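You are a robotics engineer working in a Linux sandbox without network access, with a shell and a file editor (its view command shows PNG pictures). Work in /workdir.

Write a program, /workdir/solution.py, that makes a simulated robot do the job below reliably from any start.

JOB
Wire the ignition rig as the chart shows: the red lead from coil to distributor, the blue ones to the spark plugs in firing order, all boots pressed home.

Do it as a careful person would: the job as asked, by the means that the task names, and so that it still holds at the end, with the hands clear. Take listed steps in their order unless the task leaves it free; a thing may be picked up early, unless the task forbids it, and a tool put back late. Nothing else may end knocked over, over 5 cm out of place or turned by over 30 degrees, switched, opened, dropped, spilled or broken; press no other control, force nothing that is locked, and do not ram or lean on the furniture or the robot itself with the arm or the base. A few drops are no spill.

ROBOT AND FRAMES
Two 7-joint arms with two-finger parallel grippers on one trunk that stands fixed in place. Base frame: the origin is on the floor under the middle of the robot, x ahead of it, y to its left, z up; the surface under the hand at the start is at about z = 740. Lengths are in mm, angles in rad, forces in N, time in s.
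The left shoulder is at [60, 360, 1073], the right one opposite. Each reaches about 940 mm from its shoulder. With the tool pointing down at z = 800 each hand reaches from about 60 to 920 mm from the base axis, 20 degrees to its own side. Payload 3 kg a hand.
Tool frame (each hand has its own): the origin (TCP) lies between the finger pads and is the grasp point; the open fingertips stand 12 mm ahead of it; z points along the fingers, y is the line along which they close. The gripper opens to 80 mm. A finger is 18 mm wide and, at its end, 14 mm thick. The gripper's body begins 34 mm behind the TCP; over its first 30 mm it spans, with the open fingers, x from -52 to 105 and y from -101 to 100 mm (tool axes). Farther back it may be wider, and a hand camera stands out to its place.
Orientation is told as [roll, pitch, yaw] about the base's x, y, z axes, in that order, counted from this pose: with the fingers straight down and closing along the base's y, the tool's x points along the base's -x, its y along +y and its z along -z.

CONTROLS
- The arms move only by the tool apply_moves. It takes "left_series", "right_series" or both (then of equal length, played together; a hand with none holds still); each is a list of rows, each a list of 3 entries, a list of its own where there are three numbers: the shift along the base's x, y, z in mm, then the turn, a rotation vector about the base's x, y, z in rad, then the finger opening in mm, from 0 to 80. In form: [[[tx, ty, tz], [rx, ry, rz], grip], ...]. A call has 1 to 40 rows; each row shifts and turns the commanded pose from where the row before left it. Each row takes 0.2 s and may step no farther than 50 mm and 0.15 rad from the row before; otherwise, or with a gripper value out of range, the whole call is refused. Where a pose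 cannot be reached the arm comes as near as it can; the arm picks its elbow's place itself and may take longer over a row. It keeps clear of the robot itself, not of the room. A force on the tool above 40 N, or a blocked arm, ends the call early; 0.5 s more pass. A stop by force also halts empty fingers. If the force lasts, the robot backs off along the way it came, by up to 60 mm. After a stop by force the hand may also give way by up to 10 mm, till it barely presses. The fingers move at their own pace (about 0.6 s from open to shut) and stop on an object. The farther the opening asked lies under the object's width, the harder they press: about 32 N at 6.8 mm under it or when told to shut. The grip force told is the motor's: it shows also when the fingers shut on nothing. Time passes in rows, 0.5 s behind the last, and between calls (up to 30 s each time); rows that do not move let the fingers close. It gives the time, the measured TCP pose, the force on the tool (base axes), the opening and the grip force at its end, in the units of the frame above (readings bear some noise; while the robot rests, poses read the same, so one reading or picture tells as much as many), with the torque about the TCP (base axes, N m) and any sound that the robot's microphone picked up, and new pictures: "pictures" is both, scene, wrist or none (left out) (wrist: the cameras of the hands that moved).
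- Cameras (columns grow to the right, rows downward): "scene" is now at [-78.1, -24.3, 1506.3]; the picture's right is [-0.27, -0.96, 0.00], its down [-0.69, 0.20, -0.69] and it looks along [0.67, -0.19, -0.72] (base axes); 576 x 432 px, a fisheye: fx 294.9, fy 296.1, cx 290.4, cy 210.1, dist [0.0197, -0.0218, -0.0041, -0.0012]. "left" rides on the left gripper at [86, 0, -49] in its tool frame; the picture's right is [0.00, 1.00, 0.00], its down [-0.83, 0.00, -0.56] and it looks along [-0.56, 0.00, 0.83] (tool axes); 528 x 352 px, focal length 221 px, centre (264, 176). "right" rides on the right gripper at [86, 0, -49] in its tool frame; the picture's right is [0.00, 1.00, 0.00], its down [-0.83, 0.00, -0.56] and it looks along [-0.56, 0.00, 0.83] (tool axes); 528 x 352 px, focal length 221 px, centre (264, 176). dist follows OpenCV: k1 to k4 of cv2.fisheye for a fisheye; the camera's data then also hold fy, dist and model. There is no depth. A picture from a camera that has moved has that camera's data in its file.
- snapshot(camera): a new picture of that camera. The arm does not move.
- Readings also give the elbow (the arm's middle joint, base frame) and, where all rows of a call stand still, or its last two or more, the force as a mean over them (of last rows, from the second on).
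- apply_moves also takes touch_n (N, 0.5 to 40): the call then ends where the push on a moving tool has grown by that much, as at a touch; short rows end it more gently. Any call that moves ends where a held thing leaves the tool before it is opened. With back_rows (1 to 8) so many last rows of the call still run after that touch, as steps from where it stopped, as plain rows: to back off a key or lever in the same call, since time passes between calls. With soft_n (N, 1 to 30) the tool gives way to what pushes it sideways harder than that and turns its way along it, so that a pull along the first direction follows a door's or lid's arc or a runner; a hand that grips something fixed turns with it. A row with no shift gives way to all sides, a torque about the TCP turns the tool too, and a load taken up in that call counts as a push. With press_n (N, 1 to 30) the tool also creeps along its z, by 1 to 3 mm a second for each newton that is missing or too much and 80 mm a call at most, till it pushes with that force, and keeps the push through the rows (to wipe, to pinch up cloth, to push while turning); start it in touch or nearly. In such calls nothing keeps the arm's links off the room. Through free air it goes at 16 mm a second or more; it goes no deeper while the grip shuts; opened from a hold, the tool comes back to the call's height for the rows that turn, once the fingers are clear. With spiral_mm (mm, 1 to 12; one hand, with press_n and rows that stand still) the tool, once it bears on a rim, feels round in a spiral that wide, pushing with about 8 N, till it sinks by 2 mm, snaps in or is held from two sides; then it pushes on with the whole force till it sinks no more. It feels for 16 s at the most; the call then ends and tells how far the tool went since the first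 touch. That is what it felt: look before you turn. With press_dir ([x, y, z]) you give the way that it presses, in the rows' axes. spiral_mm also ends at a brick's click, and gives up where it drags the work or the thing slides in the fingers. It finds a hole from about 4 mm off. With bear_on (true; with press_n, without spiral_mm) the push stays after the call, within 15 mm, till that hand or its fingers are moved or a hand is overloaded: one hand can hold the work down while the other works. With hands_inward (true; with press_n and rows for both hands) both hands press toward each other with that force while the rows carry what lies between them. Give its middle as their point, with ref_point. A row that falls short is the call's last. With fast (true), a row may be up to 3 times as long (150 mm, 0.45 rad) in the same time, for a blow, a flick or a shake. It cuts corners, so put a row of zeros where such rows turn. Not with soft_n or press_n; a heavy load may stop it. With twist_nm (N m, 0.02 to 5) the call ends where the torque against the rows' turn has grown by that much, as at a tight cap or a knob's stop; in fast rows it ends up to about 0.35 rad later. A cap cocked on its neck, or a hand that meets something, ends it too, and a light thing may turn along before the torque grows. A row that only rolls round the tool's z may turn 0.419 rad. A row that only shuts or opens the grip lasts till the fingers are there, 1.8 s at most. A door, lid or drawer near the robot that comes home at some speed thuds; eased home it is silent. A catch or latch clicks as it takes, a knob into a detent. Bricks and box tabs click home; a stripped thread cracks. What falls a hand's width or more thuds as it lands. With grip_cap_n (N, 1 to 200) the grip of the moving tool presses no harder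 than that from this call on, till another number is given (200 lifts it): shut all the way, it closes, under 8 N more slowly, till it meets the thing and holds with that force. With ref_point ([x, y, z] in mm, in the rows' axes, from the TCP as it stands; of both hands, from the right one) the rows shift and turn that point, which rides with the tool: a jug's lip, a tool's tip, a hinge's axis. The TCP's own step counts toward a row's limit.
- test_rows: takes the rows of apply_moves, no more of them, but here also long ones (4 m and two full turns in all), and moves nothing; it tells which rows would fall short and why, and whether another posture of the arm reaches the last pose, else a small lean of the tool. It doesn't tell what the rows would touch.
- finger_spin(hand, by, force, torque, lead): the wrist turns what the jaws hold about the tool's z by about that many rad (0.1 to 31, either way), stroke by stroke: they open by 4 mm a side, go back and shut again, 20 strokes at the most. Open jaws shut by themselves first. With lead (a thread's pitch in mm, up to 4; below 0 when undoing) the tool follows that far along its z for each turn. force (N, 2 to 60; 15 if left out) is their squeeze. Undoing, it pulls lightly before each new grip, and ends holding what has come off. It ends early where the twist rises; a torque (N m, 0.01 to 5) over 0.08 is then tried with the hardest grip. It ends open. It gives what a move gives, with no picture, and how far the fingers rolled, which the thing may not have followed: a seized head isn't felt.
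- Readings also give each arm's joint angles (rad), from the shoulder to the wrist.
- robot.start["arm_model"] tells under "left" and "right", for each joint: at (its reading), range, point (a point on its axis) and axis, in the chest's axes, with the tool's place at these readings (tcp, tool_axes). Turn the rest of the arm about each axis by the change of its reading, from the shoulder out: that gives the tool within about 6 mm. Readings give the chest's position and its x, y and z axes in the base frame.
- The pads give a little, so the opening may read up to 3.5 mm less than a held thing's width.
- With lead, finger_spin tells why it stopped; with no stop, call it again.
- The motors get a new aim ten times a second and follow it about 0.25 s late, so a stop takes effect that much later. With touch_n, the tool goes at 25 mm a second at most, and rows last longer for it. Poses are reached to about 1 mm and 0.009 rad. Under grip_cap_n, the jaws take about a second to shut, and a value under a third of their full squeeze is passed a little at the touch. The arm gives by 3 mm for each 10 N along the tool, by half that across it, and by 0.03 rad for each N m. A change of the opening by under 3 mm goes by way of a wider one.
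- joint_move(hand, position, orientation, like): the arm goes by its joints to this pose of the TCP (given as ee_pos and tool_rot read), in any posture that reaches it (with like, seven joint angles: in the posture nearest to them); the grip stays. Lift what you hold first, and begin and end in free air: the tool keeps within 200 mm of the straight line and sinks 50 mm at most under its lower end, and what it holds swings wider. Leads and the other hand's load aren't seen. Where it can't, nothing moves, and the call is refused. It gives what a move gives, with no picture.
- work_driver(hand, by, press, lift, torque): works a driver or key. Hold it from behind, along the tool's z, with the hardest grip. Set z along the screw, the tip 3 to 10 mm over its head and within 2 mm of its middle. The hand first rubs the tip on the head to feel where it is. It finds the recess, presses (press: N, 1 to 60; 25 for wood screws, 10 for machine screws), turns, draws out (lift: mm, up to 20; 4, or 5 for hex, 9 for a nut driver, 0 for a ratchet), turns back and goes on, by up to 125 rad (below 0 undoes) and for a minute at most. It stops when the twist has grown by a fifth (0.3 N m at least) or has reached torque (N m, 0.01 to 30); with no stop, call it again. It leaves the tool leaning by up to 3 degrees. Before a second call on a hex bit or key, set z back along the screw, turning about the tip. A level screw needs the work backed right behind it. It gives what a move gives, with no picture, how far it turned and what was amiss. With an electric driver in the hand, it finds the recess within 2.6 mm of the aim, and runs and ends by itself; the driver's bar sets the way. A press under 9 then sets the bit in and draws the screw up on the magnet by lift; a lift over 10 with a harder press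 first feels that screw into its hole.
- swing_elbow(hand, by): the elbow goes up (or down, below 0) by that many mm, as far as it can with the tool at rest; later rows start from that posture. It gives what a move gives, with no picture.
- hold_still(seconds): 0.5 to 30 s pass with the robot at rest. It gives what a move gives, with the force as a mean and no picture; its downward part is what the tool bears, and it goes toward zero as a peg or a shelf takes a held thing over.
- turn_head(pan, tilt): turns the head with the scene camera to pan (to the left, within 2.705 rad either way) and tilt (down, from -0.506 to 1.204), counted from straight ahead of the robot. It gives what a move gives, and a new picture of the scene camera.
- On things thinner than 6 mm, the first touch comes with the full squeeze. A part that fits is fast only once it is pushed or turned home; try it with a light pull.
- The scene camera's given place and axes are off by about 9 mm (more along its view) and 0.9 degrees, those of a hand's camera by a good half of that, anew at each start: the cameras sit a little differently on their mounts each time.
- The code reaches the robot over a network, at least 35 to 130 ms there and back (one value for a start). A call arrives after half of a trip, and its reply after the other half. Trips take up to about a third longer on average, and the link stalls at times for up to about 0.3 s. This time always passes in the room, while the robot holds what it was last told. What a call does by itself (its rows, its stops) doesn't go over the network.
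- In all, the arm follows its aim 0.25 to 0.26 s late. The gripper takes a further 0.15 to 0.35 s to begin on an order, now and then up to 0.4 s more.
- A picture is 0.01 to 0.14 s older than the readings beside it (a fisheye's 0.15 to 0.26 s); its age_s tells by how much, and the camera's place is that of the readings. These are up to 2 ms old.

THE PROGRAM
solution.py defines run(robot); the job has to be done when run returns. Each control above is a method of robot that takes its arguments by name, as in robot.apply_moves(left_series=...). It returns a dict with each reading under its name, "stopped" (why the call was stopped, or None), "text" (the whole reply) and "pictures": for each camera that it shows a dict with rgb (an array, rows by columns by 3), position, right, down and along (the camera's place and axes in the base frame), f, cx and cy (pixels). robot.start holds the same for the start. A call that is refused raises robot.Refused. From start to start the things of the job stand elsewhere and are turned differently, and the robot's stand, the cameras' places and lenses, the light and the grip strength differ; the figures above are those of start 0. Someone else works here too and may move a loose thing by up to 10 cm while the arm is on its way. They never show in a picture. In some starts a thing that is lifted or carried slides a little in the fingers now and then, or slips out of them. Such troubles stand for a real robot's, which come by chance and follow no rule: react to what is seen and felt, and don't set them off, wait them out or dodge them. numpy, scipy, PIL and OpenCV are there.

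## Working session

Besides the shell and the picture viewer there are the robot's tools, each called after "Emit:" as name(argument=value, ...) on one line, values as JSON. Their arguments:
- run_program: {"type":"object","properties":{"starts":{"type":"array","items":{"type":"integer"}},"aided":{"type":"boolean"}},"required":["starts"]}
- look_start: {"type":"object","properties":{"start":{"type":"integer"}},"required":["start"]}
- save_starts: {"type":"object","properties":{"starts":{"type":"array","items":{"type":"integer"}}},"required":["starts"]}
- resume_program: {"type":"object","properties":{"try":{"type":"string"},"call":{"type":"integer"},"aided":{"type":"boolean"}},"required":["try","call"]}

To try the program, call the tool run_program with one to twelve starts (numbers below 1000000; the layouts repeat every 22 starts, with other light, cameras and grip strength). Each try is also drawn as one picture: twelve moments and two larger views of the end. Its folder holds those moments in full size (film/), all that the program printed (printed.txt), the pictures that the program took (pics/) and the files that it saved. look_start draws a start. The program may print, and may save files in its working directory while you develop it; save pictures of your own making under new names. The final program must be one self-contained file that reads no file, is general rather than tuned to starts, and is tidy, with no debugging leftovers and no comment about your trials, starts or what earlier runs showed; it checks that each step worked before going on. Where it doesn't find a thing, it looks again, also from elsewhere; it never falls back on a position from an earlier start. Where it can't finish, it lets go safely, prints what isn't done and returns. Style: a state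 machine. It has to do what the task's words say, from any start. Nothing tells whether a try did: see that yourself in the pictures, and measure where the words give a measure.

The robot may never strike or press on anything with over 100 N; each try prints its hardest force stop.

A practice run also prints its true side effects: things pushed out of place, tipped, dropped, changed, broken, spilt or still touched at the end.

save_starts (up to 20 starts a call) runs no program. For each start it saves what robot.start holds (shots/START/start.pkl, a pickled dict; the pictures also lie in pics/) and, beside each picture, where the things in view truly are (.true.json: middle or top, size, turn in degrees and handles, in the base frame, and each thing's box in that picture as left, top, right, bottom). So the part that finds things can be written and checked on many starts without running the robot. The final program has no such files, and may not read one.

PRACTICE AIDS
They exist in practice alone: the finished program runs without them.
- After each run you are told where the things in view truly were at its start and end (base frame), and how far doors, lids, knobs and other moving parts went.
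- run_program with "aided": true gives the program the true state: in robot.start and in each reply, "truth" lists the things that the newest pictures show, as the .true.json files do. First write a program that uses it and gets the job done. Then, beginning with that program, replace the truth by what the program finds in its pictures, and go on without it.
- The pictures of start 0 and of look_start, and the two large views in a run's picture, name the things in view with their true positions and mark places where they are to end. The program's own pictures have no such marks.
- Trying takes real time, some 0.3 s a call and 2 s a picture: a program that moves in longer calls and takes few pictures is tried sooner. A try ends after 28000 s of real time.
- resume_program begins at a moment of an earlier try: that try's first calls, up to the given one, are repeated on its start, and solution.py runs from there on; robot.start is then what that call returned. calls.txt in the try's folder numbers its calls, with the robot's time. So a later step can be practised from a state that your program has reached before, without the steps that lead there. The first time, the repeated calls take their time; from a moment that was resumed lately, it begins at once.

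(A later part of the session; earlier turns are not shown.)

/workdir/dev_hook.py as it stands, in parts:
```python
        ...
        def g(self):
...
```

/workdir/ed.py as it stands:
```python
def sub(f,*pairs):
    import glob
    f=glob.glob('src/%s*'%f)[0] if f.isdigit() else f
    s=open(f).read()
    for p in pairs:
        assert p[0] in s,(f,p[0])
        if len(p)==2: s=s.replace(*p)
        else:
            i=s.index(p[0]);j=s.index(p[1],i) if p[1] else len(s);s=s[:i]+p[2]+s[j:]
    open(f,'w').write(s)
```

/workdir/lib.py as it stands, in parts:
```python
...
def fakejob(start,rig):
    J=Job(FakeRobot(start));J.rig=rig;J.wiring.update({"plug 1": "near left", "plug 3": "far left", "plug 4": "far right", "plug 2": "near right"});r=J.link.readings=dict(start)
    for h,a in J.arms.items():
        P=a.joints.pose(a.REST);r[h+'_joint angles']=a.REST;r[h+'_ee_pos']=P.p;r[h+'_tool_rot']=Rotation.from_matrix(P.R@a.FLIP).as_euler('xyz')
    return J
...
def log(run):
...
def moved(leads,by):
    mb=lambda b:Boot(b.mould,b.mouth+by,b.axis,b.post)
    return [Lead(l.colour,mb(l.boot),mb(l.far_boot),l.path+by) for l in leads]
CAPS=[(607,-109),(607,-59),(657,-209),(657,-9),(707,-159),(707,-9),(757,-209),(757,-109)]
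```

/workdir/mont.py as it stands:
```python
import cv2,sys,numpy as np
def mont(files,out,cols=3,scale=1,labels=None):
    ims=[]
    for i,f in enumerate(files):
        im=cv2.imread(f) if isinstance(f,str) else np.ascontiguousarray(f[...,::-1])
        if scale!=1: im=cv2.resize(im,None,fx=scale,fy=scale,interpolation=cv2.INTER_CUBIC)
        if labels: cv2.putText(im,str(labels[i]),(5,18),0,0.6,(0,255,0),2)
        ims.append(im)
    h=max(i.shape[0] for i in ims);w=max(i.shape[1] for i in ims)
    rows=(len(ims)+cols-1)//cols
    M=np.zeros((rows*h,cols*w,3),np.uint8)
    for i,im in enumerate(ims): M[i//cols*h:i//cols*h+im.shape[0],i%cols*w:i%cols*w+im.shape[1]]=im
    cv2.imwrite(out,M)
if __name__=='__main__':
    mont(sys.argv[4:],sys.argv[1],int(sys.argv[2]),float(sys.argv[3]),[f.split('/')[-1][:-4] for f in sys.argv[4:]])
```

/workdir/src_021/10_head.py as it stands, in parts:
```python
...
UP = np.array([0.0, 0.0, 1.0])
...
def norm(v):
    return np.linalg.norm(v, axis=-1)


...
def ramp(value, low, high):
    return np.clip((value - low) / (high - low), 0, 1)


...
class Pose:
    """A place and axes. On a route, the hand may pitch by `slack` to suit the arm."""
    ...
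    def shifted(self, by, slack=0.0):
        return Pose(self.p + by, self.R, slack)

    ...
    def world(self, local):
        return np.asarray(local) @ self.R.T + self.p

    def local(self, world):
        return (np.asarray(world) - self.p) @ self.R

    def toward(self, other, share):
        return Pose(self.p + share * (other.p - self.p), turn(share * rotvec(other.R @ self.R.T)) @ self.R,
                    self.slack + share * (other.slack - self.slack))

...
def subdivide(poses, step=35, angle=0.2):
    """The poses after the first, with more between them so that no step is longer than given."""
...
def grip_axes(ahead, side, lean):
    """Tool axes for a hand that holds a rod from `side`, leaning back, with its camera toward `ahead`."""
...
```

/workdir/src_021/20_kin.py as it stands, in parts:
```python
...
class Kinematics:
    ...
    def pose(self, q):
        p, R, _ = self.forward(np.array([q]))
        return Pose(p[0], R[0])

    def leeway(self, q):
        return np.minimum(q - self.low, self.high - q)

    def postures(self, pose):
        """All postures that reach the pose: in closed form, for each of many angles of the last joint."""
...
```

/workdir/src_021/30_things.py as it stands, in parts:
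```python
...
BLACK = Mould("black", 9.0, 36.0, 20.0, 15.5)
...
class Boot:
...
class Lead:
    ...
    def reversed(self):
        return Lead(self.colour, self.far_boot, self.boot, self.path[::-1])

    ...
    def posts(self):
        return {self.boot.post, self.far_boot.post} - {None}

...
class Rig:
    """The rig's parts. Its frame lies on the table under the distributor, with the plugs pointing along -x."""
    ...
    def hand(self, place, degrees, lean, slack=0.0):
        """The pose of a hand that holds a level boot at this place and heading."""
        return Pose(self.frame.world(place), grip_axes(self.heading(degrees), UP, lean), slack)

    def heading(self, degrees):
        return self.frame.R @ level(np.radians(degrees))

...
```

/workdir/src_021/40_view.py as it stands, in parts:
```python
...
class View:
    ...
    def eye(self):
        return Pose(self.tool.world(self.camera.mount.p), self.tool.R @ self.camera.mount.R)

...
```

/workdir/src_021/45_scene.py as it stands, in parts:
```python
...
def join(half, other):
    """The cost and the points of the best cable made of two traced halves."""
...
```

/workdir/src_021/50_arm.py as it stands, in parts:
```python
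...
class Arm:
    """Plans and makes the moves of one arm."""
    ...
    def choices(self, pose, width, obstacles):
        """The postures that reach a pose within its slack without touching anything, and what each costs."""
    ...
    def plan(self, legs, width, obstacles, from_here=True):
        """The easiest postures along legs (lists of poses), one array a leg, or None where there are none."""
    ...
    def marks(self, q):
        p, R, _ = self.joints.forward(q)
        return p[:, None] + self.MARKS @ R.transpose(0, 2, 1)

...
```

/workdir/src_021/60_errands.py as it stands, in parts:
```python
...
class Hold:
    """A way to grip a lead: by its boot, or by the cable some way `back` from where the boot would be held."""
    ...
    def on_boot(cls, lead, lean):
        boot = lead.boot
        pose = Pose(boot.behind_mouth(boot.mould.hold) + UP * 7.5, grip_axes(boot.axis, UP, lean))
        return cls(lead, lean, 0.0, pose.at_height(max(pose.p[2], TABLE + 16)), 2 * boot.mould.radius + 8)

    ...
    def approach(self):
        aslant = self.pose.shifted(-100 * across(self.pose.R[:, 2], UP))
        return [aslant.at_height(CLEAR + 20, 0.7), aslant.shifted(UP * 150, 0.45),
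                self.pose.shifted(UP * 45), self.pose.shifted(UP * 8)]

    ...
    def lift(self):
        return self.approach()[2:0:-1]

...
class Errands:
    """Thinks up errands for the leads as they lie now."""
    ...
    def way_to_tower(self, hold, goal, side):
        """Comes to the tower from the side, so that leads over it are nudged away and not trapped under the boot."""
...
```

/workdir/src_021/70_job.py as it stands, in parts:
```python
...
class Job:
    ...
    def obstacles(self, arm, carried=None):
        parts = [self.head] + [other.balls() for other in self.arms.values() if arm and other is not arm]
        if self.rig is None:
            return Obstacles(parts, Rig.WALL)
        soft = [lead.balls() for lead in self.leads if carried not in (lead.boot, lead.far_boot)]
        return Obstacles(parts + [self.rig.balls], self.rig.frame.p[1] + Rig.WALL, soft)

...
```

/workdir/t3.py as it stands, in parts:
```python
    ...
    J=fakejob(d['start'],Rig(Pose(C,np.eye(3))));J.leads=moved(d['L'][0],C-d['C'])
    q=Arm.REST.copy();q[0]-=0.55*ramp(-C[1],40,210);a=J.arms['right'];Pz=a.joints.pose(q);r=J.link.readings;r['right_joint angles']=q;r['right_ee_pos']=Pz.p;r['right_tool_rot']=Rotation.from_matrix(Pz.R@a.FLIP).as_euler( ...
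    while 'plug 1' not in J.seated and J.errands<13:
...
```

```bash
cd /workdir && cat > t.py <<E
from lib import *
np.set_printoptions(precision=1)
d=log('021_start9');L0=d['L'][10]
for cap in ((607,-59),(707,-9),(707,-159)):
    C=np.array([*cap,740.]);rig=Rig(Pose(C,np.eye(3)));J=fakejob(d['start'],rig);J.leads=moved(L0,C-d['C'])
    E=Errands(rig,J.leads,J.obstacles(None),[])
    l=next(l for l in J.leads if 'plug 1' in l.posts).reversed();a=J.arms['left'];ob=J.obstacles(a);post=rig.posts['near left']
    def show(n,p):
        q,c=a.choices(p,26,ob);q=q[np.argsort(q[:,6])];cut=np.flatnonzero(np.diff(q[:,6])>.3)+1
        print(cap,n,' || '.join('%s..%s'%(g[0],g[-1]) for g in np.split(q,cut) if g[0][6]<0).replace('  ',' '))
    for h in (-30,-60,-80):
        ax=rig.heading(h);b=Boot(BLACK,rig.frame.world([-222,97,9])+18*ax,ax);H=Hold.on_boot(replace(l,boot=b),.72);show(h,H.pose)
    for s in (90,65):
        R=grip_axes(post.axis,rig.heading(s),.72);show('goal%d'%s,Pose(post.tip-R@H.pose.local(b.mouth),R))
E
python3 t.py
```

```text
(607, -59) -30 [-0.9 1.6 1.1 2.6 -2.8 1.2 -1.6]..[ 0.8 0.4 -0.  2.4 -2.8 0.5 -0.1]
(607, -59) -60 [-1.  1.6 1.  2.5 -2.6 0.7 -2.3]..[-0.7 1.1 1.  2.4 -2.8 0.5 -1.6]
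(607, -59) -80 [-1.  1.6 1.  2.4 -2.2 0.5 -2.9]..[-0.6 1.1 0.9 2.3 -2.7 0.1 -1.9] || [-0.3 0.8 0.9 2.3 2.8 0.1 -0.8]..[ 2.3 1.6 -1.1 2.6 2.7 1.6 1.3]
(607, -59) goal90 [ 0.6 0.5 -0.1 2.  1.4 0.7 -2.2]..[-0.7 1.6 1.3 2. -1.3 0.6 -0.6]
(607, -59) goal65 [ 1.  0.8 -0.7 1.7 1.4 1.4 -2.3]..[-0.6 1.6 1.4 1.8 -0.9 0.9 -1.2]
(707, -9) -30 [-1.  1.6 1.1 2.5 -2.7 1. -1.9]..[-0.3 0.7 0.7 2.3 -2.8 0.5 -0.8]
(707, -9) -60 [-1.1 1.6 1.  2.3 -2.3 0.6 -2.6]..[-0.7 1.1 0.9 2.2 -2.8 0.2 -1.7] || [-0.3 0.8 0.7 2.2 2.8 0.2 -0.5]..[ 2.  1.6 -1.2 2.5 2.7 1.4 1.4]
(707, -9) -80 [-0.5 0.9 0.6 2.4 -1.1 -0.3 -3.5]..[-0.5 1.1 0.8 2. -2.8 -0.2 -1.9] || [-0.5 1.1 0.9 2.  2.7 -0.2 -1. ]..[-0.6 1.  0.8 2.5 -0.3 -0.2 2. ]
(707, -9) goal90 [ 0.7 0.7 -0.4 1.7 1.4 1. -2.1]..[-0.7 1.6 1.4 1.7 -1.  0.7 -0.9]
(707, -9) goal65 [ 0.7 1. -0.6 1.4 1.3 1.5 -2.3]..[-0.5 1.6 1.5 1.4 -0.8 1.2 -1.4]
(707, -159) -30 [-0.5 1.6 1.2 2.2 -2.6 1.1 -1.7]..[ 1.1 0.7 -0.3 1.9 -2.7 0.2 -0. ]
(707, -159) -60 [-0.6 1.6 1.1 2.1 -2.4 0.6 -2.3]..[-0.1 1.  0.7 1.9 -2.8 0.2 -1.2] || [ 0.5 0.7 0.3 1.9 2.8 0.2 -0. ]..[ 2.1 1.6 -1.2 2.2 2.6 1.1 1.7]
(707, -159) -80 [ 0.  0.9 0.5 2.2 -0.7 -0.3 -3.5]..[-0.1 1.1 0.7 1.7 -2.8 -0.1 -1.6] || [-0.  1.1 0.8 1.7 2.7 -0.1 -0.7]..[-0.1 1.  0.8 2.2 0. -0.3 2. ]
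(707, -159) goal90 [ 0.9 0.9 -0.5 1.4 1.6 1. -1.9]..[-0.3 1.6 1.4 1.4 -1.  0.6 -0.8]
(707, -159) goal65 [ 0.8 1.2 -0.5 1.  1.4 1.4 -2. ]..[-0.1 1.6 1.4 1. -0.7 1.1 -1.4]
```

```bash
cd /workdir && cat > t.py <<E
from lib import *
d=log('021_start9');L0=d['L'][10]
VAR=[((-140,100,250),.5,.7,90),((-140,100,250),.5,.7,75),((-140,100,250),.75,.7,90),((-120,100,250),.3,.7,90),((-150,130,190),.6,.7,90),((-130,110,310),.6,.9,90),(None,0,0,90),('up',0,0,90)]
tab=[]
for cap in CAPS[:6]:
    C=np.array([*cap,740.]);rig=Rig(Pose(C,np.eye(3)));J=fakejob(d['start'],rig);J.leads=moved(L0,C-d['C'])
    J.link.readings['right_joint angles']=Arm.REST-[0.55*ramp(-cap[1],40,210),0,0,0,0,0,0]
    P=J.arms['right'].joints.pose(J.arms['right'].q);J.link.readings['right_ee_pos']=P.p
    E=Errands(rig,J.leads,J.obstacles(None),[])
    l=next(l for l in J.leads if 'plug 1' in l.posts).reversed();a=J.arms['left'];ob=J.obstacles(a);post=rig.posts['near left']
    for x,y,h in ((-222,97,-45),(-222,97,-60),(-222,97,-66),(-222,97,-72),(-235,95,-78),(-250,92,-85)):
        ax=rig.heading(h);b=Boot(BLACK,rig.frame.world([x,y,9])+18*ax,ax);H=Hold.on_boot(replace(l,boot=b),.72);row=[]
        for p,sh,sl,sd in VAR:
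            side=rig.heading(sd);R=grip_axes(post.axis,side,.72);goal=Pose(post.tip-R@H.pose.local(b.mouth),R)
            if p is None: mid=[rig.hand((-170,110,200),0,.72,.7),rig.hand((-110,110,250),60,.3,.9)]
            elif p=='up': mid=[rig.hand((-150,110,240),10,.3,.9)]
            else: mid=[Pose(rig.frame.world(p),H.pose.toward(goal,sh).R,sl)]
            legs=[H.approach()[:3],H.lift()+mid+[goal.shifted(60*side+100*UP,.45),goal.shifted(35*side+20*UP),goal.shifted(10*UP)]]
            r=a.plan(legs,26,ob,from_here=False)
            row.append(a.joints.leeway(np.vstack(r)).min() if r else 0)
        tab.append(row)
    print(cap,(np.array(tab[-6:])>0).sum(0))
tab=np.array(tab);print((tab>0).sum(0),(tab>.2).sum(0),(tab.max(1)>0).sum(),len(tab))
E
time python3 t.py
```

```text
(607, -109) [5 5 5 5 5 5 5 5]
(607, -59) [3 3 3 3 3 2 3 2]
(657, -209) [5 5 5 5 5 5 5 5]
(657, -9) [4 4 4 4 4 1 4 1]
(707, -159) [5 5 5 5 5 5 5 5]
(707, -9) [4 4 4 4 4 4 4 4]
[26 26 26 26 26 22 26 22] [8 8 8 9 8 8 9 7] 26 36
real	1m47.167s
user	1m44.803s
sys	0m1.248s
```

```bash
cd /workdir && cat > t.py <<E
from lib import *
np.set_printoptions(precision=1)
d=log('021_start9');L0=d['L'][10]
for cap,h in (((707,-159),-60),):
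    C=np.array([*cap,740.]);rig=Rig(Pose(C,np.eye(3)));J=fakejob(d['start'],rig);J.leads=moved(L0,C-d['C'])
    E=Errands(rig,J.leads,J.obstacles(None),[])
    l=next(l for l in J.leads if 'plug 1' in l.posts).reversed();a=J.arms['left'];ob=J.obstacles(a);post=rig.posts['near left']
    ax=rig.heading(h);b=Boot(BLACK,rig.frame.world([-222,97,9])+18*ax,ax);H=Hold.on_boot(replace(l,boot=b),.72)
    side=rig.heading(90);R=grip_axes(post.axis,side,.72)
    way=H.approach()[:3]+E.way_to_tower(H,Pose(post.tip-R@H.pose.local(b.mouth),R),side)[0]
    for pose in subdivide(way)[6:]:
        q,c=a.choices(pose,26,ob);n=q[q[:,4]<0];allq=a.joints.postures(pose)
        print((pose.p-C).round(),'%.2f'%pose.slack,len(q),len(n),(allq[:,4]<0).sum(),n[[0,-1]].ravel() if len(n) else '')
E
python3 t.py | cut -c1-130
```

```text
[-248.  142.  140.] 0.34 407 198 75 [ 0.1  0.3  0.6  2.5 -0.  -0.1 -3.5 -0.7  1.   1.2  2.3 -2.8  0.3 -1.5]
[-239.  127.  114.] 0.23 402 186 58 [ 0.3  0.4  0.5  2.4 -0.  -0.2 -3.5 -0.6  1.1  1.2  2.2 -2.8  0.3 -1.6]
[-231.  113.   88.] 0.11 126 54 54 [-0.7  1.6  1.3  2.3 -2.3  0.8 -2.4 -0.1  0.7  0.7  2.  -2.8  0.1 -1.1]
[-223.   99.   62.] 0.00 123 52 52 [-0.7  1.6  1.2  2.2 -2.3  0.7 -2.4 -0.   0.8  0.7  1.9 -2.8  0.1 -1.1]
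[-223.   99.   62.] 0.00 123 52 52 [-0.7  1.6  1.2  2.2 -2.3  0.7 -2.4 -0.   0.8  0.7  1.9 -2.8  0.1 -1.1]
[-231.  113.   88.] 0.11 126 54 54 [-0.7  1.6  1.3  2.3 -2.3  0.8 -2.4 -0.1  0.7  0.7  2.  -2.8  0.1 -1.1]
[-239.  127.  114.] 0.23 402 186 58 [ 0.3  0.4  0.5  2.4 -0.  -0.2 -3.5 -0.6  1.1  1.2  2.2 -2.8  0.3 -1.6]
[-248.  142.  140.] 0.34 407 198 75 [ 0.1  0.3  0.6  2.5 -0.  -0.1 -3.5 -0.7  1.   1.2  2.3 -2.8  0.3 -1.5]
[-256.  156.  166.] 0.45 521 244 87 [ 0.1  0.2  0.6  2.5 -0.   0.3 -3.5 -0.7  0.9  1.3  2.3 -2.8  0.3 -1.4]
[-239.  148.  178.] 0.49 499 249 116 [-0.1  0.3  0.8  2.4 -0.   0.4 -3.4 -0.9  1.5  1.3  2.4 -2.8  0.5 -1.8]
[-223.  140.  190.] 0.52 458 244 96 [-0.3  0.4  1.   2.3 -0.   0.5 -3.2 -0.8  1.1  1.3  2.3 -2.8  0.5 -1.2]
[-206.  132.  202.] 0.56 475 274 70 [-0.3  0.5  1.   2.2 -0.   0.6 -3.1 -0.6  0.7  1.2  2.2 -2.8  0.3 -0.6]
[-190.  124.  214.] 0.59 474 282 40 [-0.4  0.6  1.1  2.1 -0.   0.7 -2.9 -0.3  0.4  0.9  2.1 -2.8  0.2 -0.2]
[-173.  116.  226.] 0.63 527 281 36 [-0.4  0.7  1.1  2.  -0.   0.8 -2.8  0.2  0.3  0.4  2.  -2.8  0.   0.2]
[-157.  108.  238.] 0.66 765 406 35 [-0.4  0.9  1.1  1.7 -0.   1.1 -2.7  1.3  0.4 -0.6  1.9 -2.7  0.   0.7]
[-140.  100.  250.] 0.70 748 373 33 [-0.4  1.   1.2  1.6 -0.   1.1 -2.5  1.3  0.5 -0.8  1.7 -2.7 -0.2  0.9]
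[-123.   99.  248.] 0.64 361 161 32 [-0.5  1.   1.2  1.8 -0.   0.8 -2.3 -0.6  1.2  1.5  2.  -1.7  0.9 -1. ]
[-106.   97.  247.] 0.57 339 148 30 [-0.5  1.1  1.2  1.8 -0.   0.8 -2.2 -0.6  1.4  1.6  1.9 -1.8  1.1 -0.9]
[-90.  96. 245.] 0.51 324 134 29 [-0.5  1.2  1.3  1.7 -0.   0.8 -2.1  2.6 -1.5 -1.5  1.8 -1.7  1.2 -0.9]
[-73.  94. 243.] 0.44 315 123 27 [-0.5  1.2  1.3  1.7 -0.   0.7 -1.9 -0.5  1.2  1.5  1.7 -1.4  1.  -0.8]
[-56.  93. 242.] 0.38 191 78 27 [-0.5  1.1  1.2  1.8 -0.   0.5 -1.7  2.7 -1.6 -1.5  1.7 -1.4  1.1 -0.8]
[-39.  91. 240.] 0.31 184 72 25 [-0.4  1.1  1.2  1.7 -0.   0.5 -1.5  2.7 -1.5 -1.5  1.6 -1.3  1.1 -0.7]
[-22.  90. 239.] 0.25 185 71 26 [-0.4  1.2  1.2  1.7 -0.   0.4 -1.4  2.7 -1.6 -1.5  1.5 -1.3  1.1 -0.6]
[-22.  82. 212.] 0.17 60 24 24 [-0.3  1.   1.   1.6 -0.   0.5 -1.3 -0.5  1.6  1.5  1.5 -1.1  0.8 -0.7]
[-22.  73. 185.] 0.08 61 23 23 [-0.2  1.1  1.   1.6 -0.   0.5 -1.3 -0.4  1.6  1.5  1.5 -1.1  0.8 -0.7]
[-22.  65. 159.] 0.00 58 22 22 [-0.2  1.1  1.   1.6 -0.   0.4 -1.3 -0.4  1.6  1.4  1.5 -1.   0.7 -0.8]
[-22.  47. 154.] 0.00 57 22 22 [-0.1  1.1  0.9  1.5 -0.   0.4 -1.3 -0.3  1.6  1.4  1.5 -1.   0.7 -0.8]
[-22.  30. 149.] 0.00 56 21 21 [-0.1  1.1  0.9  1.5 -0.   0.4 -1.3 -0.3  1.6  1.4  1.4 -1.   0.7 -0.8]
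```

```bash
cd /workdir && python3 - <<'E'
from ed import sub
sub('50',('    def plan(self, legs','    def marks(','''    def plan(self, legs, width, obstacles, from_here=True):
        """The easiest postures along legs (lists of poses), one array a leg, or None where there are none."""
        starts = [self.pose if from_here else legs[0][0]] + [leg[-1] for leg in legs]
        layers = [(-1, self.q[None], np.zeros(1))] if from_here else []
        for number, leg in enumerate(legs):
            for pose in subdivide([starts[number]] + leg):
                layers.append((number, *self.choices(pose, width, obstacles)))
                if not len(layers[-1][1]):
                    return None
        for pauses in (1, 4):  # with pauses, the elbow has time to swing round
            numbers, postures, costs = zip(*(layer for layer in layers for _ in range(pauses)))
            route = easiest_route(postures, costs)
            if route is not None:
                return [route[np.equal(numbers, number)] for number in range(len(legs))]
        return None

'''),('class Arm:','''def easiest_route(layers, costs):
    """One posture from each layer, each close to the one before, at the least cost; None where there is no such."""
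    total, links = costs[0], []
    for before, layer, own in zip(layers, layers[1:], costs[1:]):
        step = cdist(layer, before)
        totals = total + np.where(step < 0.9, 6 * step ** 2, np.inf)
        total = own + totals.min(1)
        links.append(totals.argmin(1))
        if np.isinf(total).all():
            return None
    picks = [total.argmin()]
    for link in reversed(links):
        picks.insert(0, link[picks[0]])
    return np.array([layer[i] for layer, i in zip(layers, picks)])


class Arm:'''))
E
cat > t.py <<E
from lib import *
d=log('021_start9');L0=d['L'][10]
for cap in CAPS:
    C=np.array([*cap,740.]);rig=Rig(Pose(C,np.eye(3)));J=fakejob(d['start'],rig);J.leads=moved(L0,C-d['C'])
    J.link.readings['right_joint angles']=Arm.REST-[0.55*ramp(-cap[1],40,210),0,0,0,0,0,0]
    P=J.arms['right'].joints.pose(J.arms['right'].q);J.link.readings['right_ee_pos']=P.p
    E=Errands(rig,J.leads,J.obstacles(None),[]);row=[]
    l=next(l for l in J.leads if 'plug 1' in l.posts).reversed();a=J.arms['left'];ob=J.obstacles(a);post=rig.posts['near left']
    for x,y,h in ((-222,97,-45),(-222,97,-60),(-222,97,-66),(-222,97,-72),(-235,95,-78),(-250,92,-85)):
        ax=rig.heading(h);b=Boot(BLACK,rig.frame.world([x,y,9])+18*ax,ax);H=Hold.on_boot(replace(l,boot=b),.72)
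        side=rig.heading(90);R=grip_axes(post.axis,side,.72);goal=Pose(post.tip-R@H.pose.local(b.mouth),R)
        r=a.plan([H.approach()[:3]]+E.way_to_tower(H,goal,side),26,ob,from_here=False)
        if r:
            R=np.vstack(r);dev=norm(a.marks((R[1:]+R[:-1])/2)-(a.marks(R[1:])+a.marks(R[:-1]))/2).max()
        row.append('%.2f/%.0f'%(a.joints.leeway(R).min(),dev) if r else '-')
    print(cap,row)
E
time python3 t.py
```

```text
(607, -109) ['0.10/12', '0.10/20', '0.17/23', '0.11/2', '0.20/2', '0.21/3']
(607, -59) ['-', '0.14/20', '0.11/3', '0.15/3', '0.10/3', '-']
(657, -209) ['0.11/3', '0.21/15', '-', '0.23/6', '0.13/2', '0.19/2']
(657, -9) ['-', '0.13/2', '0.16/3', '0.20/5', '0.10/4', '-']
(707, -159) ['0.38/16', '-', '0.22/6', '0.16/2', '0.21/2', '0.26/2']
(707, -9) ['0.23/23', '0.19/2', '0.29/2', '0.13/3', '0.10/5', '-']
(757, -209) ['0.14/3', '0.13/3', '0.25/2', '0.34/2', '0.36/1', '0.28/2']
(757, -109) ['0.21/14', '0.11/4', '0.17/2', '0.28/2', '0.21/2', '-']
real	0m18.129s
user	0m17.675s
sys	0m0.577s
```

```bash
cd /workdir && cat > t.py <<E
from lib import *
np.set_printoptions(precision=1)
d=log('021_start9');L0=d['L'][10]
for cap,h in (((707,-159),-60),):
    C=np.array([*cap,740.]);rig=Rig(Pose(C,np.eye(3)));J=fakejob(d['start'],rig);J.leads=moved(L0,C-d['C'])
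    E=Errands(rig,J.leads,J.obstacles(None),[])
    l=next(l for l in J.leads if 'plug 1' in l.posts).reversed();a=J.arms['left'];ob=J.obstacles(a);post=rig.posts['near left']
    ax=rig.heading(h);b=Boot(BLACK,rig.frame.world([-222,97,9])+18*ax,ax);H=Hold.on_boot(replace(l,boot=b),.72)
    side=rig.heading(90);R=grip_axes(post.axis,side,.72)
    way=E.way_to_tower(H,Pose(post.tip-R@H.pose.local(b.mouth),R),side)[0]
    P=[way[0]]+subdivide(way);Q=[a.choices(p,26,ob)[0] for p in P]
    def sweep(Q):
        out=[Q[0]]
        for q in Q[1:]:
            r=out[-1]
            for _ in range(4): r=q[cdist(q,r).min(1)<.9] if len(r) else r
            out.append(r)
        return out
    F,B=sweep(Q),sweep(Q[::-1])[::-1]
    for p,f,b in list(zip(P,F,B))[:14]:
        s=''
        if len(f) and len(b): D=cdist(f,b);i,j=np.unravel_index(D.argmin(),D.shape);s='%.1f %s %s'%(D.min(),f[i],b[j])
        print((p.p-C).round(),len(f),len(b),s)
E
python3 t.py | cut -c1-130
```

```text
[-223.   99.   62.] 123 52 0.0 [-0.7  1.6  1.2  2.2 -2.3  0.7 -2.4] [-0.7  1.6  1.2  2.2 -2.3  0.7 -2.4]
[-231.  113.   88.] 126 54 0.0 [-0.7  1.6  1.3  2.3 -2.3  0.8 -2.4] [-0.7  1.6  1.3  2.3 -2.3  0.8 -2.4]
[-239.  127.  114.] 402 186 0.0 [ 0.3  0.4  0.5  2.4 -0.  -0.2 -3.5] [ 0.3  0.4  0.5  2.4 -0.  -0.2 -3.5]
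[-248.  142.  140.] 407 198 0.0 [ 0.1  0.3  0.6  2.5 -0.  -0.1 -3.5] [ 0.1  0.3  0.6  2.5 -0.  -0.1 -3.5]
[-256.  156.  166.] 508 246 0.0 [ 0.3  0.2  0.4  2.5  0.1  0.3 -3.5] [ 0.3  0.2  0.4  2.5  0.1  0.3 -3.5]
[-239.  148.  178.] 476 266 0.0 [ 0.3  0.2  0.4  2.4  0.2  0.4 -3.5] [ 0.3  0.2  0.4  2.4  0.2  0.4 -3.5]
[-223.  140.  190.] 456 278 0.0 [ 0.5  0.2  0.2  2.2  0.4  0.6 -3.5] [ 0.5  0.2  0.2  2.2  0.4  0.6 -3.5]
[-206.  132.  202.] 470 343 0.0 [ 0.9  0.3 -0.3  2.1  0.7  0.8 -3.5] [ 0.9  0.3 -0.3  2.1  0.7  0.8 -3.5]
[-190.  124.  214.] 468 378 0.0 [ 1.3  0.4 -0.8  2.   0.9  1.  -3.5] [ 1.3  0.4 -0.8  2.   0.9  1.  -3.5]
[-173.  116.  226.] 493 428 0.0 [ 1.6  0.8 -1.3  1.9  1.3  1.5 -3.5] [ 1.6  0.8 -1.3  1.9  1.3  1.5 -3.5]
[-157.  108.  238.] 709 653 0.0 [ 1.3  0.9 -1.1  1.6  1.3  1.8 -3.3] [ 1.3  0.9 -1.1  1.6  1.3  1.8 -3.3]
[-140.  100.  250.] 686 574 0.0 [ 1.1  0.8 -0.9  1.5  1.4  1.8 -3.1] [ 1.1  0.8 -0.9  1.5  1.4  1.8 -3.1]
[-123.   99.  248.] 324 324 0.0 [ 1.2  0.7 -0.9  1.7  1.4  1.5 -3. ] [ 1.2  0.7 -0.9  1.7  1.4  1.5 -3. ]
[-106.   97.  247.] 306 306 0.0 [ 1.   0.6 -0.7  1.7  1.4  1.5 -2.9] [ 1.   0.6 -0.7  1.7  1.4  1.5 -2.9]
```

```bash
cd /workdir && sed -i 's/way=E.way_to_tower/way=H.approach()[:3]+E.way_to_tower/; s/\[:14\]/[:9]/' t.py && sed -i 's/len(f),len(b),s)/len(f),len(b),s,(a.joints.postures(p)[:,4]<0).sum())/' t.py && python3 t.py | cut -c1-130
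```

```text
[-256.  156.  360.] 579 0  38
[-256.  156.  328.] 482 14 2.9 [ 1.6 -0.1 -1.1  2.5 -1.3 -0.5 -2.4] [-0.   0.1  0.6  2.1 -2.4 -0.5 -1.1] 56
[-256.  156.  296.] 453 128 1.8 [ 2.2 -0.6 -1.6  2.3 -2.4  0.  -1.5] [ 1.   0.1 -0.6  2.2 -2.  -0.5 -1.5] 74
[-256.  156.  263.] 327 162 2.1 [ 2.2 -0.3 -1.6  2.6 -0.8 -0.1 -2.9] [ 1.1  0.1 -0.7  2.3 -1.7 -0.5 -1.8] 100
[-256.  156.  231.] 376 267 2.2 [ 2.3 -0.8 -1.6  2.4 -1.4  0.6 -2.6] [ 1.   0.2 -0.6  2.4 -1.4 -0.5 -2.2] 127
[-256.  156.  199.] 289 264 2.9 [ 2.4 -1.2 -1.6  2.3 -1.4  1.1 -2.6] [ 0.8  0.2 -0.3  2.5 -1.1 -0.5 -2.5] 107
[-256.  156.  166.] 275 246 3.2 [ 2.4 -1.5 -1.6  2.3 -1.6  1.3 -2.6] [ 1.1  0.4 -0.6  2.2 -1.9 -0.5 -1.6] 87
[-248.  142.  140.] 209 198 4.4 [-0.1  0.4  0.8  2.3  2.8  0.3 -0.1] [ 0.1  0.3  0.6  2.5 -0.1 -0.1 -3.5] 75
[-239.  127.  114.] 216 186 4.5 [ 0.1  0.5  0.7  2.2  2.8  0.4 -0.1] [ 0.3  0.4  0.4  2.4 -0.1 -0.2 -3.4] 58
```

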